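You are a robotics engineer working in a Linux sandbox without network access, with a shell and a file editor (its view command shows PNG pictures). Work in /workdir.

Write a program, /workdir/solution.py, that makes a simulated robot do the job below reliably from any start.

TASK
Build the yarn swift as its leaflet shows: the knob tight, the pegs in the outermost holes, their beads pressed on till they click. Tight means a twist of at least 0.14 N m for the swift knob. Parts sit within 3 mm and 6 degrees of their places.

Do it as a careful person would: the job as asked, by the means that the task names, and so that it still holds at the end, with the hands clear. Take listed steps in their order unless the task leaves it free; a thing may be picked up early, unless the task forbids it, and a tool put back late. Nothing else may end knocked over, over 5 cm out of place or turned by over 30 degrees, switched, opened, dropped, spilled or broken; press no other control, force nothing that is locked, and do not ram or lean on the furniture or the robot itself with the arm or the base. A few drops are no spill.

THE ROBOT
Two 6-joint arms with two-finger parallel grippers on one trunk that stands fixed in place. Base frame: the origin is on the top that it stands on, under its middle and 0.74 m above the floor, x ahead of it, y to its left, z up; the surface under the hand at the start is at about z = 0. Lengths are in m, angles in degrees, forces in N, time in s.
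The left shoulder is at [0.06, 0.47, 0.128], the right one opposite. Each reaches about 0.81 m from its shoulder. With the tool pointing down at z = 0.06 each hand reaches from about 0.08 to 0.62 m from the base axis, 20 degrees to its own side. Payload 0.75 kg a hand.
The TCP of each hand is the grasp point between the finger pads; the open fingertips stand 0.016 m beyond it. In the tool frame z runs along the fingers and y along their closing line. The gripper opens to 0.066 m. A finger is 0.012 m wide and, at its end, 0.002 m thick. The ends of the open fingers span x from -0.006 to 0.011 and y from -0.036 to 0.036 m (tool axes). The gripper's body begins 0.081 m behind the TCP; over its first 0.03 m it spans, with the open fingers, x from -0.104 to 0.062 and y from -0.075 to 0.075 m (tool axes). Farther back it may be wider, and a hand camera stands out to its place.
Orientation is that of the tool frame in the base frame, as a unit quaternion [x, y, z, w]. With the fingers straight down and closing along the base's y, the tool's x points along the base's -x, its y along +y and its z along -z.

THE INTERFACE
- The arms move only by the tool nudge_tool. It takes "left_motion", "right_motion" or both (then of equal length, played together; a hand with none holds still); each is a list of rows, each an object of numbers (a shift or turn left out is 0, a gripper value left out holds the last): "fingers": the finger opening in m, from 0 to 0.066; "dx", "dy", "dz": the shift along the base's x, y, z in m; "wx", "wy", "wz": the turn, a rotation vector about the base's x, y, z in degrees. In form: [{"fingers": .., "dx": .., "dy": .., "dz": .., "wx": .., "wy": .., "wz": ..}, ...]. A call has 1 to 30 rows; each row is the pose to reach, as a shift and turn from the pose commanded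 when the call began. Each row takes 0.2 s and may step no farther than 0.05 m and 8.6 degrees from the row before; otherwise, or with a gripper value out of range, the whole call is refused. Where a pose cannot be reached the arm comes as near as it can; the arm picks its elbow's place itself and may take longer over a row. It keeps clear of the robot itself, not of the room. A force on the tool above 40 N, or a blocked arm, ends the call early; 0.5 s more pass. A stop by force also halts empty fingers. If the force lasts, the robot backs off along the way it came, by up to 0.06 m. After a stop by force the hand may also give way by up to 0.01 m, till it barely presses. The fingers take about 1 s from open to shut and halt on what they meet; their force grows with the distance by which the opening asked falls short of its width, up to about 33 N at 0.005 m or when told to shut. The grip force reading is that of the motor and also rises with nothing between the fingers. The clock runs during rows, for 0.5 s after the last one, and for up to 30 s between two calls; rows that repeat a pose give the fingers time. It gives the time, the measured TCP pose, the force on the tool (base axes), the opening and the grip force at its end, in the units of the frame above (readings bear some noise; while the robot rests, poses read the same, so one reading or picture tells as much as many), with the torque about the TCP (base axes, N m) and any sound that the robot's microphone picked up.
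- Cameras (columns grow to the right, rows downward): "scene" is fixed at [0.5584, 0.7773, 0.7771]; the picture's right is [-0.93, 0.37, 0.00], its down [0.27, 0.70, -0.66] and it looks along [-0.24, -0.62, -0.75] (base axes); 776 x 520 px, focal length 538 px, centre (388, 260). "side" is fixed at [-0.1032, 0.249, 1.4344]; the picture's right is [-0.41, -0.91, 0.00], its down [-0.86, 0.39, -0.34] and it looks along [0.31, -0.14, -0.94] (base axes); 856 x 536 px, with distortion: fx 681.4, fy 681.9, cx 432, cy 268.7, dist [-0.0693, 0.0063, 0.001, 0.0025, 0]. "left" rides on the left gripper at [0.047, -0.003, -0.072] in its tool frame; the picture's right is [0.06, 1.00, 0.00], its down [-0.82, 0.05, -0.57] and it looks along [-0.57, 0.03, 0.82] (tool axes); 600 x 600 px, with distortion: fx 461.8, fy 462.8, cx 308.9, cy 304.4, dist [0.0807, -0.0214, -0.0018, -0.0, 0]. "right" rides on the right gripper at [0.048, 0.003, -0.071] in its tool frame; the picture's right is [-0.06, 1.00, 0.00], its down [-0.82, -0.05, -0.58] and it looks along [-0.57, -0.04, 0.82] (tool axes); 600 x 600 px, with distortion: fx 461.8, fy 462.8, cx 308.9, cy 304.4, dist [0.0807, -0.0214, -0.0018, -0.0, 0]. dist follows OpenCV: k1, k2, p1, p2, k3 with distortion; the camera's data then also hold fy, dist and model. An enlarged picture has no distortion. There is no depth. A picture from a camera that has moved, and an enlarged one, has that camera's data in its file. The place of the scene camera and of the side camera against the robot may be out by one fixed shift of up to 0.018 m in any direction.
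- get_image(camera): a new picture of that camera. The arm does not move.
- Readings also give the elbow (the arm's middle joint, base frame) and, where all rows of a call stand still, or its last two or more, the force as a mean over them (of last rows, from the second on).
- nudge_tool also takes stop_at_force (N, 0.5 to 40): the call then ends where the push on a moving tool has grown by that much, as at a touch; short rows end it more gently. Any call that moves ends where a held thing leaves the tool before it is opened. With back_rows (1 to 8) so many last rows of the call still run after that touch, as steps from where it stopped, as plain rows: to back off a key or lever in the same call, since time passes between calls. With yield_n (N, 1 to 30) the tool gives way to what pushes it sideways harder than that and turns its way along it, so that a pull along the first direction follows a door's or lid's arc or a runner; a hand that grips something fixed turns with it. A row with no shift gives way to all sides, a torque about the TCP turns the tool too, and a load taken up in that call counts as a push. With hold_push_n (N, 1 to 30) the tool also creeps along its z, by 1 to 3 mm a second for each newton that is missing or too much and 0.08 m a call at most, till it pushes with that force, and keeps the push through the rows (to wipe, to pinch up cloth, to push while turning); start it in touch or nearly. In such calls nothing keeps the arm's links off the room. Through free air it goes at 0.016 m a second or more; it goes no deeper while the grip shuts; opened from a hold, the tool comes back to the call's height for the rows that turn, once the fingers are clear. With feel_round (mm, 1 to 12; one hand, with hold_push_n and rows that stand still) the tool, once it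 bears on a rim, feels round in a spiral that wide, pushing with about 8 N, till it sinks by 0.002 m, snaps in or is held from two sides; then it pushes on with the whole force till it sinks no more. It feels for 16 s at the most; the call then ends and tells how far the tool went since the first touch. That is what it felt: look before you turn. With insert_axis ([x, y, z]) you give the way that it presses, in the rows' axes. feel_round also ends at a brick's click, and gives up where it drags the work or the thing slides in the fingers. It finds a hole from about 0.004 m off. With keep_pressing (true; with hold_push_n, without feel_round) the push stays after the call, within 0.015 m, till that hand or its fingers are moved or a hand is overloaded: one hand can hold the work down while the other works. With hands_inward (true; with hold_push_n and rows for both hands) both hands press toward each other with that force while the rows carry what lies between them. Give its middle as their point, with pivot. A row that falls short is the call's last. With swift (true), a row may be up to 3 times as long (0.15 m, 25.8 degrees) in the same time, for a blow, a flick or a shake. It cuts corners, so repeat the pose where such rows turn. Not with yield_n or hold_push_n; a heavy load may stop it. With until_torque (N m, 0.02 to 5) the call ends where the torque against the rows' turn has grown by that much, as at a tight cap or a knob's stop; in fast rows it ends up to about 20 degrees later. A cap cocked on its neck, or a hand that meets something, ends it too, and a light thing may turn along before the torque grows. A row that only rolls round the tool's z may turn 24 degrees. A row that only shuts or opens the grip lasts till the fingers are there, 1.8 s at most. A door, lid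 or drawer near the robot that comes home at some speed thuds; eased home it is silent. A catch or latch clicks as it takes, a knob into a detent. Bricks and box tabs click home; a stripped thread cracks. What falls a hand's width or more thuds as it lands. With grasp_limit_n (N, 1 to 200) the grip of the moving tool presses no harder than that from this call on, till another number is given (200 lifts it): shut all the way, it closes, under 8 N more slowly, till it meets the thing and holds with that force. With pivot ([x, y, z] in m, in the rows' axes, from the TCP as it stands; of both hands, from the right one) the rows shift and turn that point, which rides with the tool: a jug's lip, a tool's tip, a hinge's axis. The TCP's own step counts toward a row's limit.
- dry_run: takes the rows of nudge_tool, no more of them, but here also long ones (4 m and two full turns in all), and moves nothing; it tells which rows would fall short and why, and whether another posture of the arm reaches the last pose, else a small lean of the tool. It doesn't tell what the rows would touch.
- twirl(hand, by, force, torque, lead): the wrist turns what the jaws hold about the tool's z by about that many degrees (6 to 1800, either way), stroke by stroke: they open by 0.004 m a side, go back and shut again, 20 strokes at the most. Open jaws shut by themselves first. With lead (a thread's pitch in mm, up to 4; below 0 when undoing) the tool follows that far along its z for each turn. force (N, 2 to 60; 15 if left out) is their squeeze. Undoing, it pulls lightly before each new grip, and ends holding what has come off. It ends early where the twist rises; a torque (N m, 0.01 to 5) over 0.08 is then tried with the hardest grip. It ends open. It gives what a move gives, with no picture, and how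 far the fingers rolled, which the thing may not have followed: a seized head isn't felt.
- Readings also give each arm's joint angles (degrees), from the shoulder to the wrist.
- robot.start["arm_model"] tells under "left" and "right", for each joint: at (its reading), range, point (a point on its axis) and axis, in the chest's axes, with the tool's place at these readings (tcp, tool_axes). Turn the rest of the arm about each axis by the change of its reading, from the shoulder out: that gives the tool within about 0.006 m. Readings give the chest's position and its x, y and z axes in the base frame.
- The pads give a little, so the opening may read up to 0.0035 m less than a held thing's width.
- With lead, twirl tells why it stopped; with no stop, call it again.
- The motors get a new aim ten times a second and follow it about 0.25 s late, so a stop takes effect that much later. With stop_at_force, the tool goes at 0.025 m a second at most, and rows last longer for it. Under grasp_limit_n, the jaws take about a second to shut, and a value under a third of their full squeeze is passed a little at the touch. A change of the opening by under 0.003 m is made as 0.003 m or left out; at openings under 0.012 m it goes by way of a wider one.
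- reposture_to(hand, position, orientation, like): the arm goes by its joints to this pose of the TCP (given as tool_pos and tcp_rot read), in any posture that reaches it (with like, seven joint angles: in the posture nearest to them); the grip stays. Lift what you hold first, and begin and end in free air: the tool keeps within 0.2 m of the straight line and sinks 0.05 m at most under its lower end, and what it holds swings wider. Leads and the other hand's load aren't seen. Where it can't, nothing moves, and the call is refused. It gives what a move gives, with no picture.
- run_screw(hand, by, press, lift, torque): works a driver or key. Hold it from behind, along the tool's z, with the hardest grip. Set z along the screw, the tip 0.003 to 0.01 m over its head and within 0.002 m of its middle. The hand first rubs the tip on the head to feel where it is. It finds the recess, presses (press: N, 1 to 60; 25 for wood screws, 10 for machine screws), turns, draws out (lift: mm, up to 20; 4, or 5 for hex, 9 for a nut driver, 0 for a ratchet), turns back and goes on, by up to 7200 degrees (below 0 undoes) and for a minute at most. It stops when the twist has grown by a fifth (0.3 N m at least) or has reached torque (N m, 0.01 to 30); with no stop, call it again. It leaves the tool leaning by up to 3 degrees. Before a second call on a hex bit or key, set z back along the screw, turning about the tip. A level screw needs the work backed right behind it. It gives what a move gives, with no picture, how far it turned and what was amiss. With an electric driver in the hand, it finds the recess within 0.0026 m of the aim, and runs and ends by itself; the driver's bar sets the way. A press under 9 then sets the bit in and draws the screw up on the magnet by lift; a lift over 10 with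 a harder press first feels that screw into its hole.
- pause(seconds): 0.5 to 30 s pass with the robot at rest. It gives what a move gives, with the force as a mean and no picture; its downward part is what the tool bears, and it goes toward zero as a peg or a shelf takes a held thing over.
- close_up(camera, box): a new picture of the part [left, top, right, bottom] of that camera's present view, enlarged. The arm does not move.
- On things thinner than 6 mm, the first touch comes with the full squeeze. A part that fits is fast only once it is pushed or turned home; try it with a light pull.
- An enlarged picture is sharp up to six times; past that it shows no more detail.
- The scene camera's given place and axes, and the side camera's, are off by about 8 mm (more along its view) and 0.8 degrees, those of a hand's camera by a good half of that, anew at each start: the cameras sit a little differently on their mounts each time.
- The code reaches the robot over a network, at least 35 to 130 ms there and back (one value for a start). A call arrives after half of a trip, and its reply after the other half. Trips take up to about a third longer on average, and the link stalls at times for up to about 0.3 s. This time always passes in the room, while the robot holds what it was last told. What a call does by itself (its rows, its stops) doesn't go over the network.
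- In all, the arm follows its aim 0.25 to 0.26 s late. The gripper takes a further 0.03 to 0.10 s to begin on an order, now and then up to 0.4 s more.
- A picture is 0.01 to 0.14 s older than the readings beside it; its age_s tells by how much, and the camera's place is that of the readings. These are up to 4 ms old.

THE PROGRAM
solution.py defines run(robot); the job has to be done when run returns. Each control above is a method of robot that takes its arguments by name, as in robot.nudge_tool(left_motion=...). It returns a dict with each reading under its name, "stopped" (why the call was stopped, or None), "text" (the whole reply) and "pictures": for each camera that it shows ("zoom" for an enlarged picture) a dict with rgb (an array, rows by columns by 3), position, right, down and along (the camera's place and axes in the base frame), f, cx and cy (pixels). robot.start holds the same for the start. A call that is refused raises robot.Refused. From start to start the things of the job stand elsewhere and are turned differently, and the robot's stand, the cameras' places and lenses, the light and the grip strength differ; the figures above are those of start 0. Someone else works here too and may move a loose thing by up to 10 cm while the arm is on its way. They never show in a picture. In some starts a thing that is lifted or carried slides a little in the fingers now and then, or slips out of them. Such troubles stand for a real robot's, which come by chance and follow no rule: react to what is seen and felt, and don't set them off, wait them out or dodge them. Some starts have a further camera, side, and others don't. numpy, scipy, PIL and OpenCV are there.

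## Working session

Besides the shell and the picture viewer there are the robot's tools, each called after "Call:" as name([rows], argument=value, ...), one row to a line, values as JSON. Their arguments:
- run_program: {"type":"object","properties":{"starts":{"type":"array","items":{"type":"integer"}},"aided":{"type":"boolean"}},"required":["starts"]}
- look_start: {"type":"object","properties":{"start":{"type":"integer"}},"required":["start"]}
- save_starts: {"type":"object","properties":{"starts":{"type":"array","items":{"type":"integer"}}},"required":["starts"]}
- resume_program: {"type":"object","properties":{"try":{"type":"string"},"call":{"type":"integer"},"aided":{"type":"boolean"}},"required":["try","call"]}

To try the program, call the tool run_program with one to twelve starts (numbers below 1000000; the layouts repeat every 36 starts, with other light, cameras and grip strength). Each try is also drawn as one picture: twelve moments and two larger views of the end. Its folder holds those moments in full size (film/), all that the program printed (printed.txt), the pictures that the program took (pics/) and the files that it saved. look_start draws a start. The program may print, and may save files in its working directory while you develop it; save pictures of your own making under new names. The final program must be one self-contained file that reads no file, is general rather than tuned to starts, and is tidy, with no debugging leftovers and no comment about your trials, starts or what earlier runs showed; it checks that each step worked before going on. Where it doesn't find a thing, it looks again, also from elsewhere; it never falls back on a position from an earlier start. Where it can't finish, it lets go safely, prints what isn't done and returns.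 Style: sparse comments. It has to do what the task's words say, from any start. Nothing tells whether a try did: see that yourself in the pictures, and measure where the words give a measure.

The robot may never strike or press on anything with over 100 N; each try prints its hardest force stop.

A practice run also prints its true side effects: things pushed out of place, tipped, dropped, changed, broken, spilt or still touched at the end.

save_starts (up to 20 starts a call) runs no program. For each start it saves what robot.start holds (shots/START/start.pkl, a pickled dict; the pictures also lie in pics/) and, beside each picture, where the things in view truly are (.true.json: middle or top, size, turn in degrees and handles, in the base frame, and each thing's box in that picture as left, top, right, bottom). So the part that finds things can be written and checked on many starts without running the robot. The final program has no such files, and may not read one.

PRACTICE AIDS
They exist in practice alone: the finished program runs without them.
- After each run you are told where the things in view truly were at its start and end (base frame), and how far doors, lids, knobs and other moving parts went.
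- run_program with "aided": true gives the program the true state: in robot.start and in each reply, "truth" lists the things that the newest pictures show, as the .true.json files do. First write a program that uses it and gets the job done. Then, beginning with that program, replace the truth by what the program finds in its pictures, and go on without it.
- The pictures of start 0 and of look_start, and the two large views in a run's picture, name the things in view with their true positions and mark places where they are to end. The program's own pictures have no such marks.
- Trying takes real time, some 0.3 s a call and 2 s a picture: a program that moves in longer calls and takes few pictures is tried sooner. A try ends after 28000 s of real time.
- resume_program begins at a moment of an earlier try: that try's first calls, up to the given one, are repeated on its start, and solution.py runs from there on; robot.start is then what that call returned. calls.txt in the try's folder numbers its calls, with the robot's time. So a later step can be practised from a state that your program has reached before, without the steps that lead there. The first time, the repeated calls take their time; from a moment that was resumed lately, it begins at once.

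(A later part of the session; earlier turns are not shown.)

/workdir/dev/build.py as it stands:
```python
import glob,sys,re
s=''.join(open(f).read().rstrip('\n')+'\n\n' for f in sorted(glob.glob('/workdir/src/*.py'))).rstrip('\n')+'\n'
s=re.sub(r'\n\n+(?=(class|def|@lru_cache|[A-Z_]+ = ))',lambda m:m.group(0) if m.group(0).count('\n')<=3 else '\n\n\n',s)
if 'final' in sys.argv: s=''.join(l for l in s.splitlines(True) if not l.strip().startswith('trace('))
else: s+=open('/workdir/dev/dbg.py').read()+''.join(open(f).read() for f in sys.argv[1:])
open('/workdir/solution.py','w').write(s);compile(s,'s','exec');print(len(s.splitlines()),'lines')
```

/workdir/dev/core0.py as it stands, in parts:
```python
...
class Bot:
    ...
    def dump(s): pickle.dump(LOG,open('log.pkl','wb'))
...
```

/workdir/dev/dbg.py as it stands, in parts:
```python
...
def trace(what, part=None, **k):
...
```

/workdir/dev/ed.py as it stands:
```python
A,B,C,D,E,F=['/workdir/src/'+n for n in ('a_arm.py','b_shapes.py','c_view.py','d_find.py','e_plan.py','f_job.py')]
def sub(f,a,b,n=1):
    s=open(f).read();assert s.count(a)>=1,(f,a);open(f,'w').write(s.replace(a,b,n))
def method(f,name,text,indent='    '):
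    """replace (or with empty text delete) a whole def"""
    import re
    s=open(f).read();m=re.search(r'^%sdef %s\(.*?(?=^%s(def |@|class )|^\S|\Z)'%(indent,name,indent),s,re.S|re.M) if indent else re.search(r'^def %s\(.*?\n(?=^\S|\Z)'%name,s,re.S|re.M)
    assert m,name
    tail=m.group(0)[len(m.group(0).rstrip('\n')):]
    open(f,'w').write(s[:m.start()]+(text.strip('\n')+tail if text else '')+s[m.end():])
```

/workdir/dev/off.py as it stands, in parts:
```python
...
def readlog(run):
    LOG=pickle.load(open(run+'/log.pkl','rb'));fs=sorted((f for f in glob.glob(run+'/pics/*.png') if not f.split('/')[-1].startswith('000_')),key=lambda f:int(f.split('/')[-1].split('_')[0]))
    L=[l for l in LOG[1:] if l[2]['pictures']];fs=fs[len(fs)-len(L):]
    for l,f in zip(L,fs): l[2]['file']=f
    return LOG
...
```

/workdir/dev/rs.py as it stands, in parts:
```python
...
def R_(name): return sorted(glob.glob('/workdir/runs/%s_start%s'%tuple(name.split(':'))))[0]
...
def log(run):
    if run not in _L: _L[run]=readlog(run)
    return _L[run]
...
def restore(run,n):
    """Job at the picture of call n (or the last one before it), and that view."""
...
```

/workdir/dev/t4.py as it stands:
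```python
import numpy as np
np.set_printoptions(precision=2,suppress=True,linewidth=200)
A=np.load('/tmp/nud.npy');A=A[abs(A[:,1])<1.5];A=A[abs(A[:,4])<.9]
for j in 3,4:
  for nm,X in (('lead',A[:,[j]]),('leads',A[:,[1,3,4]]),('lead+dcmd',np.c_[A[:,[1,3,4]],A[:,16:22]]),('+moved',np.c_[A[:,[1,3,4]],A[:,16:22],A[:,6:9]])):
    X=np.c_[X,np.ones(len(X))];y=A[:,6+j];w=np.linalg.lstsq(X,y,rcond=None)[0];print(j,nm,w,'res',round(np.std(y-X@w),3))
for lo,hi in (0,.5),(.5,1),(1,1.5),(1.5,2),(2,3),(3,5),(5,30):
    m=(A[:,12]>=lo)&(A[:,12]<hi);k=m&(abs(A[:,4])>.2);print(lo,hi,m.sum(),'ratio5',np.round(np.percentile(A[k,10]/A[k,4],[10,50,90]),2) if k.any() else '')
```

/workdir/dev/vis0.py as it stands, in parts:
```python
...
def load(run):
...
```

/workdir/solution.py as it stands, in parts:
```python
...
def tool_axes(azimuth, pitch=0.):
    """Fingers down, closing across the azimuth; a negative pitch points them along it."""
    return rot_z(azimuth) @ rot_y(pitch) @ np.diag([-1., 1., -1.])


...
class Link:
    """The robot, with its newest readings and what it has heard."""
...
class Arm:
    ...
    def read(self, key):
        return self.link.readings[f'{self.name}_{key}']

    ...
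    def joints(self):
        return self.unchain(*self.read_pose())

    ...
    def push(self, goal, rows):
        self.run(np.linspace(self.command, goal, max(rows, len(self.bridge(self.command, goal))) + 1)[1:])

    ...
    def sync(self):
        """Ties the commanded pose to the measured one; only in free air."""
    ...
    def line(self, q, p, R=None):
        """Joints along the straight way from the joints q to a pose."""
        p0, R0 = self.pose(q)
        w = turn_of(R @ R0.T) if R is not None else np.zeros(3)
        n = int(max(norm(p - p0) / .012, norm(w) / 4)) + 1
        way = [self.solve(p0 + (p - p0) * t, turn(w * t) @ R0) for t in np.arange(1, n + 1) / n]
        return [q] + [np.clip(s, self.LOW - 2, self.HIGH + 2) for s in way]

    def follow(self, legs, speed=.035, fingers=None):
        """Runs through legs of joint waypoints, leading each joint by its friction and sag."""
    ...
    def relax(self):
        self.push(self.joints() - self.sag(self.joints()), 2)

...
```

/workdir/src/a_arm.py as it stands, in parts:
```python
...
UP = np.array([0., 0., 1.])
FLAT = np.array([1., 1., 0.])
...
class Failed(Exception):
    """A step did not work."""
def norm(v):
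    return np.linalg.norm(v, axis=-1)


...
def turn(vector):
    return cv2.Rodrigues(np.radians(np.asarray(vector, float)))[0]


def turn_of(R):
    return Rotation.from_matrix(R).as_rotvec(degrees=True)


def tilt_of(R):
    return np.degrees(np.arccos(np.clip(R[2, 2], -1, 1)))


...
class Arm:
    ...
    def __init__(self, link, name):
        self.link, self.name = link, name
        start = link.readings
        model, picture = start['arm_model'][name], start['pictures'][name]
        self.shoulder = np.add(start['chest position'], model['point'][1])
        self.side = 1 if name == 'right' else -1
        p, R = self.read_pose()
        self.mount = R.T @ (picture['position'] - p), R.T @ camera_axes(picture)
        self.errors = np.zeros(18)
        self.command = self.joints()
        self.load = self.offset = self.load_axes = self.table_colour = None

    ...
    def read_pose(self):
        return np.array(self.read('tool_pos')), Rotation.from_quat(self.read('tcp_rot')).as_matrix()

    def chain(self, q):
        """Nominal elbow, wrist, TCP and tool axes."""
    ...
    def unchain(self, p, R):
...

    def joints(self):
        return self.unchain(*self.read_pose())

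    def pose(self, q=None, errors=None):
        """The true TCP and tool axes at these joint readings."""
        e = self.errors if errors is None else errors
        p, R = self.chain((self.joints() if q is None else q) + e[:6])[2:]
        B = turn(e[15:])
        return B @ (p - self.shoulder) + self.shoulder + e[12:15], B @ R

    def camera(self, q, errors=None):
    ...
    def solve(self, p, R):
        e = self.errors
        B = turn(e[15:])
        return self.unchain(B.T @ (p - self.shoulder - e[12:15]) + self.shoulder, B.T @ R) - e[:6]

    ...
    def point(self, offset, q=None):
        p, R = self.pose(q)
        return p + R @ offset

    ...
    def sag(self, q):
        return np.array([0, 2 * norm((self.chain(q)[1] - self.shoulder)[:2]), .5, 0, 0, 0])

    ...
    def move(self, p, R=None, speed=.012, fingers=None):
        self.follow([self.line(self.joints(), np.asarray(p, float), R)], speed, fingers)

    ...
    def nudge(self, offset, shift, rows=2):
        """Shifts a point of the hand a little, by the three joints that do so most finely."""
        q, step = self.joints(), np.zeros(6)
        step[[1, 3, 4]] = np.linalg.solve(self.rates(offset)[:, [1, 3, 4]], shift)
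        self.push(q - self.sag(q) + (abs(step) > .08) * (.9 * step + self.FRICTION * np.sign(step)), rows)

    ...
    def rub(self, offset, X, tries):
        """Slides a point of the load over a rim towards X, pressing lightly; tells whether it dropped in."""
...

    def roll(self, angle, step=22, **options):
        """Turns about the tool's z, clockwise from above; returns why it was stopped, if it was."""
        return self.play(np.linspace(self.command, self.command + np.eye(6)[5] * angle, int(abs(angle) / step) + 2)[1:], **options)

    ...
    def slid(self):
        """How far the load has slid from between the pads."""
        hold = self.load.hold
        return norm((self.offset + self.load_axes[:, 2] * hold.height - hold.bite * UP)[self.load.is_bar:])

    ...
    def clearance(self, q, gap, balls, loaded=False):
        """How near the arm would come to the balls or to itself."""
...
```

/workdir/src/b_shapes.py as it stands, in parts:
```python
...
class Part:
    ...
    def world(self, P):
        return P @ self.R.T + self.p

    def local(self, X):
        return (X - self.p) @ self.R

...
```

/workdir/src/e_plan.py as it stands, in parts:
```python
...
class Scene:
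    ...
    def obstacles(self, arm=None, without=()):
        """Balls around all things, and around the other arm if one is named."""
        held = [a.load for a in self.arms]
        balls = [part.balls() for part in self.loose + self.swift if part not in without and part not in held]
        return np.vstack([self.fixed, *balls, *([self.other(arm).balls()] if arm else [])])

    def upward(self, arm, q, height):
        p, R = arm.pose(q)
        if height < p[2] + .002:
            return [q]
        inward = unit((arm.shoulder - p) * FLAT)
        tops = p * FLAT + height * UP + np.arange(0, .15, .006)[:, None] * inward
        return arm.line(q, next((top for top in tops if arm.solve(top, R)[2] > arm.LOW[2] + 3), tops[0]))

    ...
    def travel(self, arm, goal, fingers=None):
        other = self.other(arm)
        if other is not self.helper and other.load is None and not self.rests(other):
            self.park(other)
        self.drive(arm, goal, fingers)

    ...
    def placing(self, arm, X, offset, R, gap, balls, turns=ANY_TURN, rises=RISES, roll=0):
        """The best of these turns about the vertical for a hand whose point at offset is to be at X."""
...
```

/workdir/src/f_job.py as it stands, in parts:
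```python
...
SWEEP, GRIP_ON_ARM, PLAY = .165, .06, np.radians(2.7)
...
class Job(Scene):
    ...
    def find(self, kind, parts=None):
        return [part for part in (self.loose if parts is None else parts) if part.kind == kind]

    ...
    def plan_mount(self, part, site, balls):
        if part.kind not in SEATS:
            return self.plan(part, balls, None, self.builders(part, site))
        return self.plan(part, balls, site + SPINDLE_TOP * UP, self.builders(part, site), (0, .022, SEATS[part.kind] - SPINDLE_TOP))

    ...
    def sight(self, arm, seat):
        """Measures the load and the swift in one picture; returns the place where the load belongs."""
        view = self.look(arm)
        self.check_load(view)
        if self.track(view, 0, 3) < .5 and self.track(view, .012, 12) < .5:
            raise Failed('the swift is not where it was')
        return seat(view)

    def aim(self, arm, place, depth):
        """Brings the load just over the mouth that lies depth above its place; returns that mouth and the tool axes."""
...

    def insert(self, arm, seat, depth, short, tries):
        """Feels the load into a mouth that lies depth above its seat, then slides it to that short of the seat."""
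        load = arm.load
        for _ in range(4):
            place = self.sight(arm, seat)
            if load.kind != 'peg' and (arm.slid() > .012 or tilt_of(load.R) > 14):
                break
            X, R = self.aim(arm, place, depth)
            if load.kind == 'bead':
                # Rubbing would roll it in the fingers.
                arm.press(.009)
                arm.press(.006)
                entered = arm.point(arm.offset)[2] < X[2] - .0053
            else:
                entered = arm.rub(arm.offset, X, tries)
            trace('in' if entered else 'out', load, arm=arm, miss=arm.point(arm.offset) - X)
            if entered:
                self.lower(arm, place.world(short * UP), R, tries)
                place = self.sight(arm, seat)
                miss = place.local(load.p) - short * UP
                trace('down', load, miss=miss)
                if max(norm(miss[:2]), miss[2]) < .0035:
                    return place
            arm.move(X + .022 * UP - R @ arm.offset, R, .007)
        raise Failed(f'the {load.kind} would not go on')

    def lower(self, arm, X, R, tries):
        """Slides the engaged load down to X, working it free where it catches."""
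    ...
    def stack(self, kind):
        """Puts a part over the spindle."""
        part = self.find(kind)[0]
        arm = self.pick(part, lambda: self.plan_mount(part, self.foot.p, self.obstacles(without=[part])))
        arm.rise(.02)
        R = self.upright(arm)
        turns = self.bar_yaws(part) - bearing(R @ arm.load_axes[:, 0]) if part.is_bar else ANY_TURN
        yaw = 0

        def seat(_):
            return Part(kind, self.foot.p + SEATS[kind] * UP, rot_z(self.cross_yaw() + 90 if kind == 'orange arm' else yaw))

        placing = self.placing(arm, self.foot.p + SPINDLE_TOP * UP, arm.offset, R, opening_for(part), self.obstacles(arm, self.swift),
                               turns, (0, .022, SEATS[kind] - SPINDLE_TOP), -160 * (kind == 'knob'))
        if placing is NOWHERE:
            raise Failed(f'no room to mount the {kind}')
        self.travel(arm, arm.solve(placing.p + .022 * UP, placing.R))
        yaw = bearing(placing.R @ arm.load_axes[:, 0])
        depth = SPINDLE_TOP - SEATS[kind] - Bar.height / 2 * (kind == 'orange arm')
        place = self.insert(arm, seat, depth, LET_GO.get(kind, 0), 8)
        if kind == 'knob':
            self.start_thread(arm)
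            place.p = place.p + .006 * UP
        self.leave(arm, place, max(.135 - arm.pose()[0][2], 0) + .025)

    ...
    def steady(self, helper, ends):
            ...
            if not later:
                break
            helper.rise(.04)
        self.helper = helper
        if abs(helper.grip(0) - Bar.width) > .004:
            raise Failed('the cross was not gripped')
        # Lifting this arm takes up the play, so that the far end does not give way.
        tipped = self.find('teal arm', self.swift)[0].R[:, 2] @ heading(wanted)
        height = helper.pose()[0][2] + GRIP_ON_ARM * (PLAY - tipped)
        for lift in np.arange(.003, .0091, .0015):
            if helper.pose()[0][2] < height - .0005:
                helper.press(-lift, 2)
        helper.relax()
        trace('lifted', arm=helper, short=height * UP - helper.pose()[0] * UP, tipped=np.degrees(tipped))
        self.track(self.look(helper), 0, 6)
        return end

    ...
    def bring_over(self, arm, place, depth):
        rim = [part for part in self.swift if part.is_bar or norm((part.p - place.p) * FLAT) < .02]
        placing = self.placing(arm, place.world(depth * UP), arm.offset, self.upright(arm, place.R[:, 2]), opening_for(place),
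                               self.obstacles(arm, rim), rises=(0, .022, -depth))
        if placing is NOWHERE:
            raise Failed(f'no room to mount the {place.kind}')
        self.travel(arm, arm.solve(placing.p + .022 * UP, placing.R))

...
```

```bash
cd /workdir && cp solution.py /tmp/sol_032.py && cat > dev/x1.py <<'E'

def _run(robot):
    link = Link(robot); a = Arm(link, 'right'); a.sync()
    a.follow([a.line(a.joints(), np.array([.25, -.15, .2]), tool_axes(55))])
    a.relax()
    out = []
    def rec(tag):
        out.append((tag, a.command.copy(), a.joints(), a.read('joint angles'), a.read('tool_pos')))
    rec('0')
    for j in 4, 3:
        for s in [1] * 10 + [-1] * 16 + [1] * 8:
            a.push(a.command + np.eye(6)[j] * .1 * s, 2); rec('j%d' % j)
    for k in range(6):
        a.push(a.command + np.eye(6)[4] * .3 * (1 if k < 3 else -1), 2); rec('s')
        for d in 1.5, -1.5:
            a.push(a.command + np.eye(6)[1] * d, 3); rec('d')
    pickle.dump(out, open('x.pkl', 'wb'))
E
python3 dev/build.py dev/x1.py
```

```text
1923 lines
```

Call:
run_program(starts=[1], aided=true)

```text
start 1: the program ran to its end; ended at 91 s after 89 calls; force stops 0; side effects: none; picture: runs/033_start1/film.png
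truly, at the start (base frame, m): swift foot middle [0.252, 0.006, 0.059], turned 89.0 degrees; turned column middle [0.406, -0.078, 0.025], turned -20.0 degrees; bearing ring middle [0.288, -0.284, 0.005], turned 8.0 degrees; brass collar middle [0.253, -0.229, 0.005], turned 179.0 degrees; teal swift arm middle [0.296, 0.134, 0.008], turned 180.0 degrees; orange swift arm middle [0.153, 0.296, 0.008], turned -20.0 degrees; swift peg middle [0.412, -0.211, 0.054], turned -90.0 degrees; swift peg middle [0.412, -0.261, 0.054], turned -90.0 degrees; swift peg middle [0.412, -0.311, 0.054], turned -90.0 degrees; swift peg middle [0.412, -0.361, 0.054], turned -90.0 degrees; swift knob middle [0.257, -0.133, 0.01], turned -53.0 degrees; peg bead middle [0.267, -0.345, 0.012], turned -6.0 degrees; peg bead middle [0.58, -0.272, 0.012], turned -42.0 degrees; peg bead middle [0.148, -0.345, 0.012], turned 131.0 degrees; peg bead middle [0.314, -0.221, 0.012], turned -97.0 degrees; black two-by-two sloped brick middle [0.348, 0.491, 0.012], turned 89.0 degrees
truly, at the end (base frame, m): swift foot middle [0.252, 0.006, 0.059], turned 89.0 degrees; turned column middle [0.406, -0.078, 0.025], turned -20.0 degrees; bearing ring middle [0.288, -0.284, 0.005], turned 8.0 degrees; brass collar middle [0.253, -0.229, 0.005], turned 179.0 degrees; teal swift arm middle [0.296, 0.134, 0.008], turned 180.0 degrees; orange swift arm middle [0.153, 0.296, 0.008], turned -20.0 degrees; swift peg middle [0.412, -0.211, 0.054], turned -90.0 degrees; swift peg middle [0.412, -0.261, 0.054], turned -90.0 degrees; swift peg middle [0.412, -0.311, 0.054], turned -90.0 degrees; swift peg middle [0.412, -0.361, 0.054], turned -90.0 degrees; swift knob middle [0.257, -0.133, 0.01], turned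 -53.0 degrees; peg bead middle [0.267, -0.345, 0.012], turned -6.0 degrees; peg bead middle [0.58, -0.272, 0.012], turned -42.0 degrees; peg bead middle [0.148, -0.345, 0.012], turned 131.0 degrees; peg bead middle [0.314, -0.221, 0.012], turned -97.0 degrees; peg holder middle [0.412, -0.286, 0.01], turned -90.0 degrees
cpu 0 s, 89 calls, 0 mounted []
```

```bash
cd /workdir && python3 -c "
import pickle,numpy as np
np.set_printoptions(precision=2,suppress=True,linewidth=200,floatmode='fixed',sign=' ')
o=pickle.load(open('runs/033_start1/x.pkl','rb'));c0,q0=o[0][1],o[0][2]
print(q0,o[0][3])
for t in 'j4','j3':
    j=int(t[1]);X=[x for x in o if x[0]==t]
    print(' '.join('%.1f>%.1f'%(x[1][j]-c0[j],x[3][j+1]-o[0][3][j+1]) for x in X))
    print(' '.join('%.1f,%.1f'%tuple((np.array(x[4])-o[0][4])[:2]*1000) for x in X))
for x in o:
    if x[0] in 'sd':print(x[0],(x[1]-c0)[[1,4]],(x[2]-q0),np.array(x[3])-o[0][3],(np.array(x[4])-o[0][4])*1000)
"
```

```text
[ 59.13   3.05  91.63   0.30  85.80   3.98] [59.2, 3.1, 0.0, 91.6, 0.2, 85.8, 4.0]
0.1>0.0 0.2>0.0 0.3>0.1 0.4>0.1 0.5>0.1 0.6>0.2 0.7>0.3 0.8>0.6 0.9>0.8 1.0>0.9 0.9>0.9 0.8>0.9 0.7>0.9 0.6>0.3 0.5>0.3 0.4>0.3 0.3>0.3 0.2>0.2 0.1>0.0 0.0>0.0 -0.1>0.0 -0.2>-0.3 -0.3>-0.5 -0.4>-0.5 -0.5>-0.5 -0.6>-0.5 -0.5>-0.5 -0.4>-0.5 -0.3>-0.5 -0.2>-0.7 -0.1>-0.7 0.0>-0.7 0.1>-0.1 0.2>-0.1
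0.0,0.0 0.0,0.0 -0.1,-0.5 -0.2,-0.6 -0.3,-0.8 -0.4,-1.0 -0.5,-1.4 -1.2,-1.9 -1.8,-2.8 -1.8,-3.0 -1.8,-3.0 -1.8,-2.9 -1.8,-2.9 -0.8,-1.3 -0.9,-1.2 -0.8,-1.3 -0.8,-1.3 -0.4,-1.0 -0.1,-0.7 -0.1,-0.7 0.0,-0.6 0.5,1.0 0.8,1.5 0.8,1.4 0.8,1.4 0.8,1.4 0.8,1.4 0.8,1.4 0.8,1.4 0.9,1.6 0.9,1.6 0.9,1.5 -0.3,-0.3 -0.3,-0.3
0.1>0.2 0.2>0.2 0.3>0.2 0.4>0.5 0.5>0.5 0.6>0.5 0.7>0.5 0.8>0.8 0.9>0.8 1.0>0.8 0.9>0.8 0.8>0.8 0.7>0.8 0.6>0.8 0.5>0.8 0.4>0.8 0.3>0.5 0.2>0.3 0.1>0.3 0.0>0.3 -0.1>0.0 -0.2>0.0 -0.3>0.0 -0.4>0.0 -0.5>0.0 -0.6>-0.6 -0.5>-0.7 -0.4>-0.4 -0.3>-0.4 -0.2>-0.4 -0.1>-0.4 0.0>-0.4 0.1>0.2 0.2>0.2
-0.3,-0.4 -0.2,-0.4 -0.3,-0.5 -1.4,0.1 -1.4,0.1 -1.4,0.1 -1.6,-0.2 -2.4,0.5 -2.3,0.5 -2.3,0.6 -2.3,0.6 -2.4,0.6 -2.4,0.7 -2.4,0.6 -2.4,0.6 -2.3,0.6 -1.6,-0.5 -0.4,0.5 -0.3,0.5 -0.3,0.5 0.0,-1.1 0.1,-1.1 0.1,-1.1 0.2,-1.1 0.2,-1.1 2.0,-2.1 2.1,-2.1 1.2,-1.5 1.2,-1.5 1.3,-1.4 1.2,-1.5 1.4,-1.0 -0.5,-0.6 -0.5,-0.6
s [ 0.00  0.50] [-0.07 -0.21  0.15  0.16  0.10 -0.14] [-0.10 -0.20  0.00  0.10  0.20  0.20 -0.10] [-0.70 -1.00  0.60]
d [ 1.50  0.50] [-0.09  0.78  0.26  0.24  0.02 -0.17] [-0.10  0.80  0.00  0.10  0.30  0.20 -0.10] [-0.30  0.00 -6.40]
d [ 0.00  0.50] [-0.10  0.77  0.18  0.17  0.43 -0.17] [-0.10  0.80  0.00  0.10  0.20  0.60 -0.10] [-0.60 -1.10 -5.90]
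s [ 0.00  0.80] [-0.03  0.55  0.09  0.15  0.48 -0.09] [-0.10  0.60  0.00  0.00  0.20  0.60 -0.10] [-1.00 -1.00 -4.00]
d [ 1.50  0.80] [-0.04  0.99  0.07  0.09  0.64 -0.11] [-0.10  1.00  0.00  0.00  0.20  0.70 -0.10] [-0.70 -1.10 -6.70]
d [ 0.00  0.80] [-0.10  1.04 -0.28  0.21  1.13 -0.17] [-0.10  1.10  0.00 -0.40  0.20  1.20 -0.10] [-0.90 -1.30 -5.20]
s [ 0.00  1.10] [-0.04  0.71 -0.31  0.13  1.14 -0.10] [-0.10  0.70  0.00 -0.40  0.20  1.20 -0.10] [-1.10 -1.50 -2.90]
d [ 1.50  1.10] [ 0.02  0.76  0.01 -0.02  0.73 -0.03] [-0.10  0.70  0.00  0.00  0.10  0.70 -0.10] [-0.90 -1.40 -4.90]
d [ 0.00  1.10] [-0.06  0.47  0.12  0.13  0.94 -0.12] [-0.10  0.40  0.00  0.10  0.20  1.00 -0.10] [-1.70 -2.70 -3.60]
s [ 0.00  0.80] [ 0.00  0.20  0.18  0.13  0.48 -0.06] [-0.10  0.20  0.00  0.10  0.20  0.50 -0.10] [-1.50 -1.60 -2.20]
d [ 1.50  0.80] [-0.02  0.82  0.22  0.13  0.50 -0.09] [-0.10  0.80  0.00  0.10  0.30  0.60 -0.10] [-1.10 -1.20 -6.40]
d [ 0.00  0.80] [-0.05  0.49  0.10  0.15  0.52 -0.11] [-0.10  0.40  0.00  0.10  0.20  0.50 -0.10] [-1.00 -1.30 -3.70]
s [ 0.00  0.50] [-0.02  0.43  0.17  0.09  0.43 -0.08] [-0.10  0.40  0.00  0.10  0.20  0.50 -0.10] [-1.00 -1.30 -3.60]
d [ 1.50  0.50] [-0.10  0.82  0.21  0.17  0.34 -0.16] [-0.10  0.80  0.00  0.20  0.20  0.50 -0.10] [-0.50 -0.90 -6.40]
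d [ 0.00  0.50] [ 0.02  0.52  0.26 -0.01  0.30 -0.04] [-0.10  0.60  0.00  0.10  0.10  0.40 -0.10] [-0.80 -1.20 -4.70]
s [ 0.00  0.20] [-0.00  0.52  0.21  0.03  0.19 -0.06] [-0.10  0.50  0.00  0.10  0.10  0.30 -0.10] [-0.50 -0.70 -4.50]
d [ 1.50  0.20] [-0.05  0.64  0.20  0.16 -0.13 -0.12] [-0.10  0.70  0.00  0.10  0.20  0.00 -0.10] [ 0.00  0.50 -5.20]
d [ 0.00  0.20] [ 0.02  0.39  0.16  0.08 -0.20 -0.04] [-0.10  0.40  0.00  0.10  0.30 -0.10 -0.10] [-0.10  0.70 -3.40]
```

```bash
cd /workdir && cat > /tmp/e.py <<'E'
import sys; sys.path.insert(0,'dev')
from ed import *
method(A,'joints','''
    def joints(self):
        """The joint readings, made finer by the reading of the tool's position."""
        if self.known[0] is not self.link.readings:
            q = np.delete(self.read('joint angles'), 2)
            p = self.chain(q)[2]
            J = np.array([self.chain(q + d)[2] - p for d in np.eye(6) / 10]).T * 10
            self.known = self.link.readings, q + J.T @ np.linalg.solve(J @ J.T + 2e-6 * np.eye(3), self.read('tool_pos') - p)
        return self.known[1].copy()
''')
sub(A,"        self.errors = np.zeros(18)\n","        self.errors, self.known = np.zeros(18), (None, None)\n")
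sub(A,"        p, R = self.read_pose()\n        self.mount","        p, R = np.array(self.read('tool_pos')), Rotation.from_quat(self.read('tcp_rot')).as_matrix()\n        self.mount")
method(A,'read_pose','')
E
python3 /tmp/e.py; python3 dev/build.py; cd dev; cat off.py | head -30; cat > t3.py <<'E'
from rs import *
rows=[];res=[]
for run in sorted(glob.glob('/workdir/runs/03[123]_*')):
  L=readlog(run)
  for name in 'left','right':
    class Rb: start=L[0][2]
    link=Link(Rb);arm=Arm(link,name);cmd=arm.joints();last=arm.joints()
    for nm,kw,d,_ in L[1:]:
        if 'left_tool_pos' in d: link.readings=d
        old=cmd
        if nm=='reposture_to' and kw['hand']==name: cmd=arm.unchain(np.array(kw['position']),Rotation.from_quat(kw['orientation']).as_matrix())
        mine=nm=='nudge_tool' and name+'_motion' in kw
        if mine:
            r=kw[name+'_motion'][-1];p,R=arm.chain(cmd)[2:]
            cmd=arm.unchain(p+[r['dx'],r['dy'],r['dz']],turn([r['wx'],r['wy'],r['wz']])@R)
        if d.get('stopped'): cmd=arm.joints()
        q=arm.joints()
        if mine:
            qr=np.delete(arm.read('joint angles'),2);res.append(np.r_[(arm.chain(qr)[2]-arm.read('tool_pos'))*1000,q-qr,turn_of(arm.chain(q)[3].T@Rotation.from_quat(arm.read('tcp_rot')).as_matrix())])
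        if mine and ('nudge' in d['stack'] or 'rec' in d['stack'] or '033' in run): rows.append(np.r_[cmd+arm.sag(last)-last,q-last,norm(np.array([r['dx'],r['dy'],r['dz']]))*1000,norm(np.array([r['wx'],r['wy'],r['wz']])),int(run.split('start')[1]),name=='left',cmd-old])
        last=q
res=np.array(res);print(np.round(res.mean(0),3),np.round(res.std(0),3),np.round(abs(res).max(0),2),sep='\n')
A=np.array(rows);print(A.shape);np.save('/tmp/nud.npy',A)
im=np.full((600,1800,3),255,np.uint8)
for k,j in enumerate((1,3,4)):
    o=np.array([300+600*k,300]);s=200
    cv2.line(im,(o[0]-290,300),(o[0]+290,300),(200,200,200));cv2.line(im,(o[0],0),(o[0],600),(200,200,200));cv2.line(im,(o[0]-290,590),(o[0]+290,10),(200,200,200))
    for t in(-1,-.5,.5,1): cv2.line(im,(int(o[0]+t*s),295),(int(o[0]+t*s),305),(0,0,0))
    for a in A:
        c=(0,0,255) if a[12]<1 else (0,160,0) if a[12]<2 else (255,0,0) if a[12]<4 else (0,0,0)
        cv2.circle(im,(int(o[0]+np.clip(a[j],-1.45,1.45)*s),int(300-a[6+j]*s)),2,c,-1)
cv2.imwrite('/workdir/view/m.png',im)
E
OMP_NUM_THREADS=1 python3 t3.py; python3 t4.py
```

```text
1909 lines
import sys,glob,pickle,time,os
sys.path.insert(0,'/workdir/dev')
for f in sorted(glob.glob('/workdir/src/*.py')): exec(compile(open(f).read(),f,'exec'))
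from mos import mosaic
np.set_printoptions(precision=4,suppress=True,linewidth=200)
KIND={'swift foot':'foot','turned column':'column','bearing ring':'ring','brass collar':'collar','teal swift arm':'teal arm','orange swift arm':'orange arm','swift peg':'peg','swift knob':'knob','peg bead':'bead'}
def true_parts(T): return [Part(KIND[t['name']],[*t['centre'][:2],t['foot_top_z'][0]],rot_z(t['yaw'])) for t in T if t['name'] in KIND]
def readlog(run):
    LOG=pickle.load(open(run+'/log.pkl','rb'));fs=sorted((f for f in glob.glob(run+'/pics/*.png') if not f.split('/')[-1].startswith('000_')),key=lambda f:int(f.split('/')[-1].split('_')[0]))
    L=[l for l in LOG[1:] if l[2]['pictures']];fs=fs[len(fs)-len(L):]
    for l,f in zip(L,fs): l[2]['file']=f
    return LOG
def picture(d):
    pic=dict(list(d['pictures'].values())[0]);pic['rgb']=cv2.imread(d['file'])[:,:,::-1].copy();return pic
def views(run):
    LOG=readlog(run)
    class Rb: start=LOG[0][2]
    link=Link(Rb);arms={n:Arm(link,n) for n in('left','right')};V=[];T={}
    for name,kw,d,tag in LOG[1:]:
        if 'left_tool_pos' in d: link.readings=d
        if d['pictures']:
            v=View(arms[kw['camera']],picture(d));v.tag=tag;v.n=d['n'];v.truth=d.get('truth');V.append(v)
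            for t in d.get('truth',[]): T.setdefault((t['name'],tuple(t['centre'])),t)
    return list(arms.values()),V,list(T.values())
def draw(v,parts,mask=True):
    im=v.rgb[:,:,::-1].copy()
    if mask: cv2.drawContours(im,cv2.findContours(np.uint8(v.free),cv2.RETR_LIST,cv2.CHAIN_APPROX_NONE)[0],-1,(255,0,255),1)
    for o in parts:
        for q in v.project(v.outline(o,parts,5)[0]): cv2.circle(im,(int(q[0]*16),int(q[1]*16)),10,(0,0,255),-1,cv2.LINE_AA,4)
    return im
[ -0.053 256.396  -0.021 -11.919 -16.2    25.273  -5.576  27.886   0.    -30.4   -21.86   17.293]
[  0.256 376.2     0.289  17.103  24.172  38.165   7.906  42.295   0.     51.949  37.703  34.736]
[  0.83 962.65   1.04  51.16  71.64 105.91  28.09 133.14   0.   151.45 126.33 155.65]
(661, 22)
3 lead [ 0.54 -0.02] res 0.124
3 leads [ 0.01  0.54 -0.03 -0.03] res 0.124
3 lead+dcmd [ 0.01  0.49 -0.06 -0.12  0.01  0.03  0.05  0.05  0.08 -0.02] res 0.122
3 +moved [ 0.01  0.48 -0.04 -0.16 -0.    0.02  0.05  0.04  0.09 -1.03  0.02 -0.02 -0.02] res 0.117
4 lead [ 0.52 -0.  ] res 0.193
4 leads [-0.01 -0.01  0.51 -0.  ] res 0.193
4 lead+dcmd [ 0.04 -0.04  0.39 -0.07 -0.1   0.04  0.02  0.25 -0.01  0.  ] res 0.183
4 +moved [ 0.06 -0.05  0.48 -0.06 -0.02 -0.05  0.04  0.14  0.02 -0.13 -0.16 -1.4   0.04] res 0.155
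0 0.5 133 ratio5 [-0.09  0.01  0.57]
0.5 1 49 ratio5 [-0.05  0.48  1.29]
1 1.5 74 ratio5 [-0.2   0.53  1.19]
1.5 2 17 ratio5 [0.04 0.55 1.27]
2 3 41 ratio5 [0.01 0.52 1.24]
3 5 175 ratio5 [0.1  0.58 1.18]
5 30 75 ratio5 [0.08 0.68 1.13]
```

View /workdir/view/m.png

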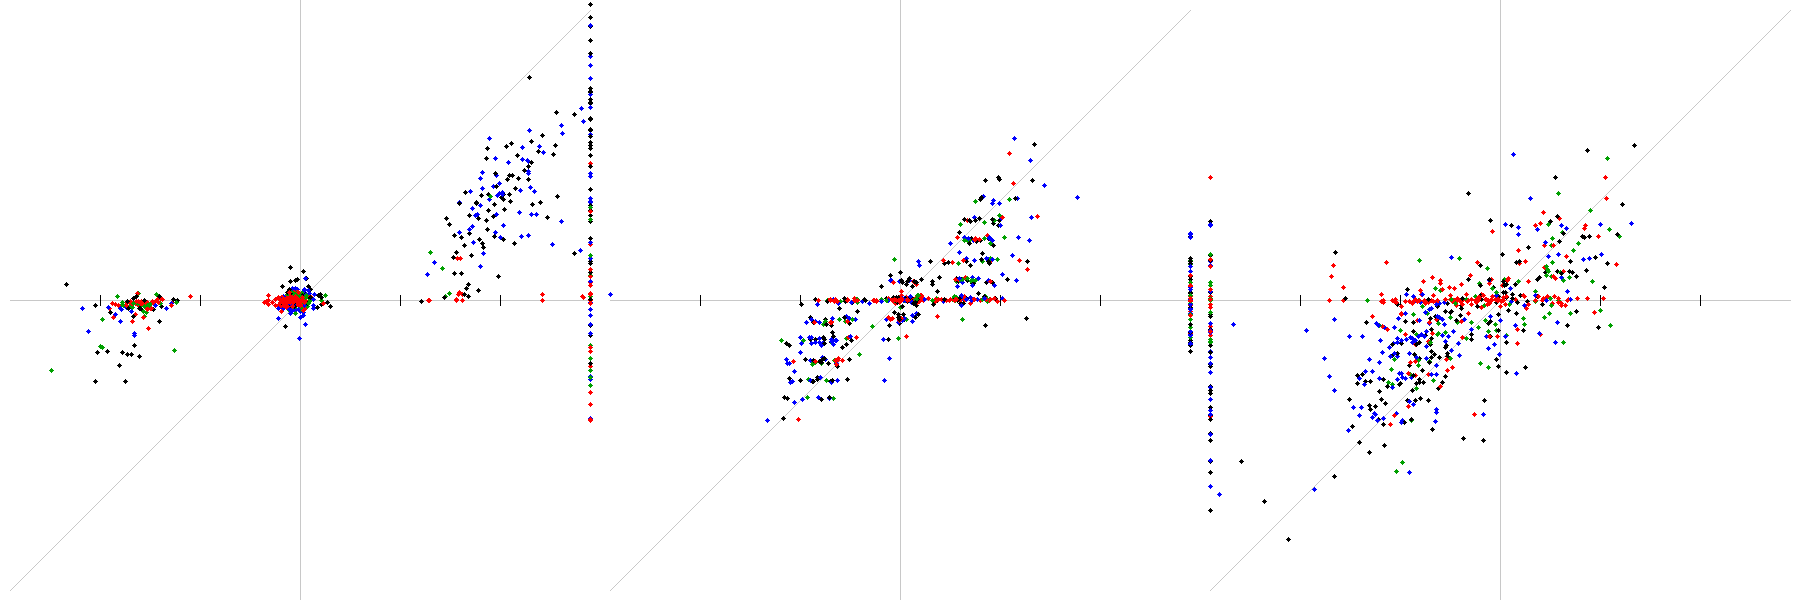

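```bash
cd /workdir && cat > /tmp/e.py <<'E'
import sys; sys.path.insert(0,'dev')
from ed import *
sub(A,"q = np.delete(self.read('joint angles'), 2)","q = np.delete(self.read('joint angles'), 2) * [self.side, 1, 1, self.side, 1, self.side]")
E
python3 /tmp/e.py; cd dev; sed -i "s/qr=np.delete(arm.read('joint angles'),2)/qr=np.delete(arm.read('joint angles'),2)*[arm.side,1,1,arm.side,1,arm.side]/" t3.py; OMP_NUM_THREADS=1 python3 t3.py; cat > t5.py <<'E'
from rs import *
# residual lead of the wrist after free-air calls, by kind of call
D={}
for run in sorted(glob.glob('/workdir/runs/03[12]_*')):
  L=readlog(run)
  for name in 'left','right':
    class Rb: start=L[0][2]
    link=Link(Rb);arm=Arm(link,name);cmd=arm.joints();last=arm.joints()
    for nm,kw,d,_ in L[1:]:
        if 'left_tool_pos' in d: link.readings=d
        if nm=='reposture_to' and kw['hand']==name: cmd=arm.unchain(np.array(kw['position']),Rotation.from_quat(kw['orientation']).as_matrix())
        mine=nm=='nudge_tool' and name+'_motion' in kw
        if mine:
            r=kw[name+'_motion'][-1];p,R=arm.chain(cmd)[2:]
            cmd=arm.unchain(p+[r['dx'],r['dy'],r['dz']],turn([r['wx'],r['wy'],r['wz']])@R)
        if d.get('stopped'): cmd=arm.joints()
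        q=arm.joints()
        if mine or nm=='reposture_to':
            k='/'.join([s for s in d['stack'][1:] if s not in('play','run','push','call')][:2])
            D.setdefault(k,[]).append((cmd+arm.sag(q)-q)*np.where(abs(q-last)>.3,np.sign(q-last),np.nan))
        last=q
np.set_printoptions(precision=2,suppress=True,floatmode='fixed',sign=' ')
import warnings;warnings.simplefilter('ignore')
for k,v in D.items():
    if len(v)>8: print('%-20s'%k,len(v),np.nanmean(v,0),np.nanstd(v,0))
E
OMP_NUM_THREADS=1 python3 t5.py
```

```text
[-0.053 -0.001 -0.021 -0.001  0.    -0.003 -0.    -0.003  0.     0.    -0.035  0.015]
[0.256 0.273 0.289 0.031 0.032 0.032 0.017 0.03  0.    0.053 0.06  0.072]
[0.83 0.88 1.04 0.12 0.1  0.11 0.1  0.1  0.   0.18 0.23 0.25]
(661, 22)
sync/drive           72 [  nan -0.05 -0.65   nan -0.43   nan] [  nan  0.00  0.00   nan  0.00   nan]
follow/drive         739 [ 0.27  0.34  0.35  0.03  0.10  0.22] [ 0.29  0.39  0.50  0.14  0.30  0.34]
follow/move          884 [ 0.33  0.59  0.50  0.03  0.13  0.13] [ 0.57  0.32  0.30  0.22  0.30  0.24]
nudge/settle         573 [-0.61  0.50 -0.38  0.04 -0.04 -0.41] [ 0.08  0.23  0.06  0.11  0.31  0.11]
grip/pick            109 [-0.55   nan   nan -0.12 -0.14 -0.35] [ 0.10   nan   nan  0.15  0.18  0.09]
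rub/insert           106 [  nan  0.60 -0.14  0.27 -0.03  0.02] [  nan  0.23  0.29  0.24  0.24  0.12]
relax/leave          75 [  nan -0.47   nan   nan -0.35 -0.22] [  nan  0.09   nan   nan  0.06  0.00]
grip/release         106 [-0.70  0.48 -0.31 -0.62 -0.76 -0.19] [ 0.23  0.08  0.13  0.36  0.63  0.23]
follow/steady        57 [ 0.41 -0.38 -0.34 -0.06  0.03  0.42] [ 0.11  0.44  0.43  0.09  0.18  0.19]
grip/steady          55 [  nan  0.30  0.37 -0.01 -0.13  0.09] [  nan  0.00  0.04  0.07  0.13  0.17]
press/steady         243 [  nan  1.17 -0.14   nan -0.30  0.03] [  nan  0.15  0.31   nan  0.14  0.13]
relax/steady         55 [ nan  nan  nan  nan  nan  nan] [ nan  nan  nan  nan  nan  nan]
relax/let_go_of_cross 54 [ nan  nan  nan  nan  nan  nan] [ nan  nan  nan  nan  nan  nan]
grip/let_go_of_cross 54 [  nan   nan   nan -0.22 -0.18   nan] [  nan   nan   nan  0.00  0.00   nan]
press/set_bead       23 [  nan  1.36 -0.64 -0.43 -0.24  0.02] [  nan  0.31  0.61  0.00  0.22  0.09]
relax/recover        56 [  nan  0.30 -0.16 -0.07 -0.26 -0.30] [  nan  0.17  0.10  0.00  0.11  0.00]
grip/recover         20 [ nan  nan  nan  nan  nan  nan] [ nan  nan  nan  nan  nan  nan]
relax/lower          10 [  nan   nan -0.27   nan -0.29   nan] [  nan   nan  0.00   nan  0.00   nan]
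rub/lower            22 [ 0.16  0.44 -0.41  0.32  0.44   nan] [ 0.00  0.06  0.14  0.20  0.25   nan]
press/start_thread   12 [  nan   nan -0.72   nan -0.36   nan] [  nan   nan  0.00   nan  0.00   nan]
grip/screw           72 [ 0.08   nan -0.12 -0.22 -0.13  0.15] [ 0.05   nan  0.43  0.15  0.23  0.28]
roll/screw           76 [-0.27  0.11 -0.14 -0.13 -0.23  0.66] [ 0.29  0.03  0.29  0.17  0.19  0.36]
press/click          45 [-0.43  1.66 -0.64 -0.28 -0.19  0.22] [ 0.00  0.47  0.38  0.24  0.22  0.18]
relax/click          12 [ nan  nan  nan  nan  nan  nan] [ nan  nan  nan  nan  nan  nan]
press/insert         132 [  nan  1.02 -0.25 -0.11 -0.22 -0.28] [  nan  0.26  0.27  0.15  0.21  0.02]
grip/click           12 [  nan  0.46   nan   nan -0.16   nan] [  nan  0.00   nan   nan  0.00   nan]
```

```bash
cd /workdir/dev && cat > t6.py <<'E'
from rs import *
rows=[]
for ri,run in enumerate(sorted(glob.glob('/workdir/runs/03[12]_*'))):
  L=readlog(run)
  for name in 'left','right':
    class Rb: start=L[0][2]
    link=Link(Rb);arm=Arm(link,name);cmd=arm.joints();last=arm.joints();le=0*cmd
    for nm,kw,d,_ in L[1:]:
        if 'left_tool_pos' in d: link.readings=d
        old=cmd
        if nm=='reposture_to' and kw['hand']==name: cmd=arm.unchain(np.array(kw['position']),Rotation.from_quat(kw['orientation']).as_matrix())
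        mine=nm=='nudge_tool' and name+'_motion' in kw
        if mine:
            r=kw[name+'_motion'][-1];p,R=arm.chain(cmd)[2:]
            cmd=arm.unchain(p+[r['dx'],r['dy'],r['dz']],turn([r['wx'],r['wy'],r['wz']])@R)
        if d.get('stopped'): cmd=arm.joints()
        q=arm.joints();e=cmd+arm.sag(q)-q
        if mine and 'nudge' in d['stack'] and arm.pose()[0][2]>.08: rows.append(np.r_[e,cmd-old,le,q-last,q,ri*2+(name=='left'),arm.read('wrist_force'),arm.read('wrist_torque')])
        last=q;le=e
A=np.array(rows);A=A[abs(A[:,4])<1];np.save('/tmp/n2.npy',A);print(A.shape)
np.set_printoptions(precision=2,suppress=True,floatmode='fixed',sign=' ')
for j in 3,4:
  y=A[:,j];o=[k for k in range(6) if k!=j];print('joint',j,y.mean().round(2),y.std().round(2))
  for nm,X in (('e',A[:,o]),('dcmd',A[:,6:12]),('le',A[:,12:18]),('dcmd+le',A[:,6:18]),('run',np.eye(12)[A[:,30].astype(int)]),('q',np.c_[A[:,24:30]/50,np.sin(np.radians(A[:,29])),np.cos(np.radians(A[:,29]))])):
    X=np.c_[X,np.ones(len(X))];w=np.linalg.lstsq(X,y,rcond=None)[0];print(' ',nm,w,'res',round(np.std(y-X@w),3))
E
OMP_NUM_THREADS=1 python3 t6.py
```

```text
(339, 37)
joint 3 0.03 0.18
  e [-1.69 -0.02  0.00  0.09 -0.08  0.03] res 0.168
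  dcmd [ 0.05 -0.02  0.05  0.36  0.04  0.06  0.03] res 0.145
  le [ 0.29  0.01 -0.00  0.36  0.08  0.09  0.03] res 0.163
  dcmd+le [-0.18 -0.03 -0.01  0.43  0.02  0.06 -0.18 -0.01  0.01  0.50  0.07  0.09  0.02] res 0.115
  run [ 0.05 -0.31  0.09  0.08 -0.01  0.08  0.05 -0.11  0.07  0.04  0.07 -0.11 -0.01] res 0.174
  q [ 0.02 -0.12 -0.31  0.37 -0.34 -0.17  0.23  0.26  0.85] res 0.175
joint 4 -0.0 0.25
  e [ 0.01 -0.02 -1.21  0.12 -0.05 -0.05] res 0.194
  dcmd [ 0.10  0.08  0.25  0.05  0.35  0.06  0.01] res 0.23
  le [-0.03 -0.06  0.29  0.06  0.60 -0.03 -0.02] res 0.211
  dcmd+le [ 0.04  0.13 -0.26  0.08  0.32  0.09  0.03 -0.01 -0.29  0.03  0.59 -0.04  0.02] res 0.181
  run [ 0.01 -0.03  0.14 -0.07 -0.18  0.12  0.06  0.03  0.13 -0.18  0.01 -0.05 -0.01] res 0.227
  q [ 0.01  0.79  0.63  1.15  0.17  0.12 -0.22 -0.22 -1.40] res 0.233
```

```bash
cd /workdir && cat > /tmp/e.py <<'E'
import sys; sys.path.insert(0,'dev')
from ed import *
sub(A,"    def roll(self,",'''    def peck(self, offset, X):
        """Lets a point of the load down through X with a few newtons at most; tells whether it sank in."""
        stalls, P = 0, self.point(offset)
        while stalls < 2 and P[2] > X[2] - .0045:
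            self.nudge(offset, (X - P) * FLAT * (P[2] > X[2]) - .0035 * UP)
            last, P = P, self.point(offset)
            trace('peck', miss=P - X)
            stalls = (stalls + 1) * (P[2] > last[2] - .0006)
        return stalls < 2

    def roll(self,''')
method(F,'insert','''
    def insert(self, arm, seat, depth, short, tries):
        """Feels the load into a mouth that lies depth above its seat, then slides it to that short of the seat."""
        load = arm.load
        for _ in range(4):
            place = self.sight(arm, seat)
            if load.kind != 'peg' and (arm.slid() > .012 or tilt_of(load.R) > 14):
                break
            X, R = self.aim(arm, place, depth)
            if load.kind == 'bead':
                # Rubbing would roll it in the fingers. The picture is least sure along the tool's x.
                entered = arm.peck(arm.offset, X) or any(
                    arm.peck(arm.offset, self.aim(arm, Part('bead', place.p + aside * R[:, 0], place.R), depth)[0])
                    for aside in (.001, -.001))
            else:
                entered = arm.rub(arm.offset, X, tries)
            trace('in' if entered else 'out', load, arm=arm, miss=arm.point(arm.offset) - X, x=R[:2, 0] / 100)
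            if entered:
                self.lower(arm, place.world(short * UP), R, tries)
                place = self.sight(arm, seat)
                miss = place.local(load.p) - short * UP
                trace('down', load, miss=miss)
                if max(norm(miss[:2]), miss[2]) < .0035:
                    return place
            arm.move(X + .026 * UP - R @ arm.offset, R, .007)
        raise Failed(f'the {load.kind} would not go on')
''')
sub(F,"self.travel(arm, arm.solve(placing.p + .022 * UP, placing.R))\n\n    def fetch","self.travel(arm, arm.solve(placing.p + .028 * UP, placing.R))\n\n    def fetch")
sub(F,"rises=(0, .022, -depth))","rises=(0, .028, -depth))")
sub(F,"GRIP_ON_ARM * (PLAY - tipped)","(GRIP_ON_ARM + .028) * (PLAY - tipped)")
E
python3 /tmp/e.py; python3 dev/build.py; cd dev; cat > t1.py <<'E'
from rs import *
run=R_('032:23');J,v=restore(run,471);L=log(run)
for n in range(462,473): print(n,L[n][0],L[n][2]['stack'][2:7])
J.link.readings=[l[2] for l in L[:472] if 'left_tool_pos' in l[2]][-1];J.helper=None
r,l=J.arms
print(l.pose()[0],r.pose()[0],J.foot.p,[(p.kind,p.p) for p in J.loose])
for part in J.find('bead'):
    plan=J.plan_mount(part,J.foot.p,J.obstacles(without=[part]))
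    if not plan: print('none');continue
    a=plan.arm;goal=a.solve(plan.p+.045*UP,plan.R);print(part.p,a.name,plan.cost,goal,tilt_of(plan.R))
    balls=J.obstacles(a);st=a.joints()
    for h in (.15,.25,.3,.36):
        up=J.upward(a,st,h);dn=J.upward(a,goal,h);ac=np.linspace(up[-1],dn[-1],8)
        print(h,np.round([a.clearance(q,.048,balls)*1000 for q in dn]),np.round([a.clearance(q,.048,balls)*1000 for q in ac]),round(min(map(a.slack,ac))))
E
OMP_NUM_THREADS=1 python3 t1.py
```

```text
1919 lines
462 nudge_tool ['run', 'push', 'press', 'click', 'set_bead']
463 nudge_tool ['run', 'push', 'press', 'click', 'set_bead']
464 nudge_tool ['run', 'follow', 'move', 'click', 'set_bead']
465 nudge_tool ['run', 'push', 'relax', 'click', 'set_bead']
466 nudge_tool ['grip', 'click', 'set_bead', 'attempt', 'build']
467 get_image ['click', 'set_bead', 'attempt', 'build', 'run']
468 nudge_tool ['run', 'follow', 'drive', 'park', 'let_go_of_cross']
469 nudge_tool ['run', 'push', 'relax', 'let_go_of_cross', 'set_bead']
470 nudge_tool ['grip', 'let_go_of_cross', 'set_bead', 'attempt', 'build']
471 nudge_tool ['run', 'follow', 'move', 'rise', 'let_go_of_cross']
472 nudge_tool ['run', 'push', 'relax', 'recover', 'attempt']
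[0.243  0.0731 0.1453] [ 0.255  -0.4352  0.3001] [0.2426 0.0125 0.    ] [('bead', array([0.0403, 0.1212, 0.    ])), ('bead', array([ 0.2706, -0.2786,  0.    ])), ('bead', array([ 0.5358, -0.2829,  0.    ]))]
[0.0403 0.1212 0.    ] left 0.5008363308532848 [-92.9412   6.6282 114.2616  -1.2967  58.6283  56.5558] 180.0
0.15 [23. 23. 22. 21. 21. 19. 18. 18. 16.] [ 34.  32.  41.  55.  19.  -6. -17.  16.] 42
0.25 [23. 23. 22. 21. 21. 18. 18. 17. 16. 16. 14. 14. 13. 12. 12. 10. 10.] [89. 92. 83. 73. 35.  6. -5. 10.] 23
0.3 [23. 23. 21. 21. 21. 18. 18. 17. 16. 16. 14. 14. 13. 12. 12. 10. 10. 10.  9.  9.  9.] [86. 75. 62. 54. 42. 10. -0.  9.] 11
0.36 [23. 23. 21. 21. 20. 18. 18. 17. 16. 16. 14. 14. 12. 12. 12. 10. 10. 10.  9.  9.  9.  9.  9.  9.  9.  9.] [41. 33. 22. 12.  8. 11.  8.  9.] -2
[ 0.2706 -0.2786  0.    ] right 0.1995694804921746 [ 43.2317  -4.0055 128.4139  -2.1974  54.4689  -3.1618] 180.0
0.15 [30. 39. 49. 52. 53. 55. 58. 63. 68.] [163. 167. 171. 174. 157. 126.  95.  68.] 19
0.25 [ 30.  40.  51.  52.  53.  56.  60.  66.  69.  72.  76.  81.  87.  93.  99. 106. 114.] [163. 167. 169. 171. 172. 163. 138. 114.] 19
0.3 [ 30.  40.  51.  52.  53.  56.  61.  67.  69.  72.  76.  82.  88.  94. 101. 108. 116. 123. 130. 138. 146.] [163. 164. 164. 165. 165. 165. 164. 146.] 19
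0.36 [ 30.  40.  51.  52.  53.  56.  61.  67.  69.  72.  76.  82.  88.  94. 101. 108. 116. 123. 130. 138. 146. 155. 155. 149. 142. 135.] [133. 134. 135. 135. 135. 135. 135. 135.] 8
[ 0.5358 -0.2829  0.    ] right 0.3859751197106339 [22.0928 35.2901 69.5857 -2.1049 74.0144 20.6722] 180.0
0.15 [30. 39. 47. 50. 52. 55. 58. 62. 65.] [163. 167. 169. 168. 166. 162. 116.  65.] 19
0.25 [ 30.  40.  48.  52.  54.  58.  61.  66.  70.  76.  81.  87.  92.  98. 105. 112. 113.] [163. 161. 156. 151. 143. 135. 125. 113.] 9
0.3 [ 30.  40.  51.  55.  59.  64.  69.  75.  82.  89.  96. 103. 111. 118. 126. 134. 131. 126. 118. 109.  96.] [163. 159. 152. 144. 134. 123. 110.  96.] 5
0.36 [ 30.  39.  49.  57.  62.  68.  75.  82.  89.  97. 105. 113. 122. 130. 139. 143. 140. 137. 134. 129. 124. 117. 110. 101.  89.  75.  68.] [133. 128. 121. 113. 104.  93.  81.  68.] -2
```

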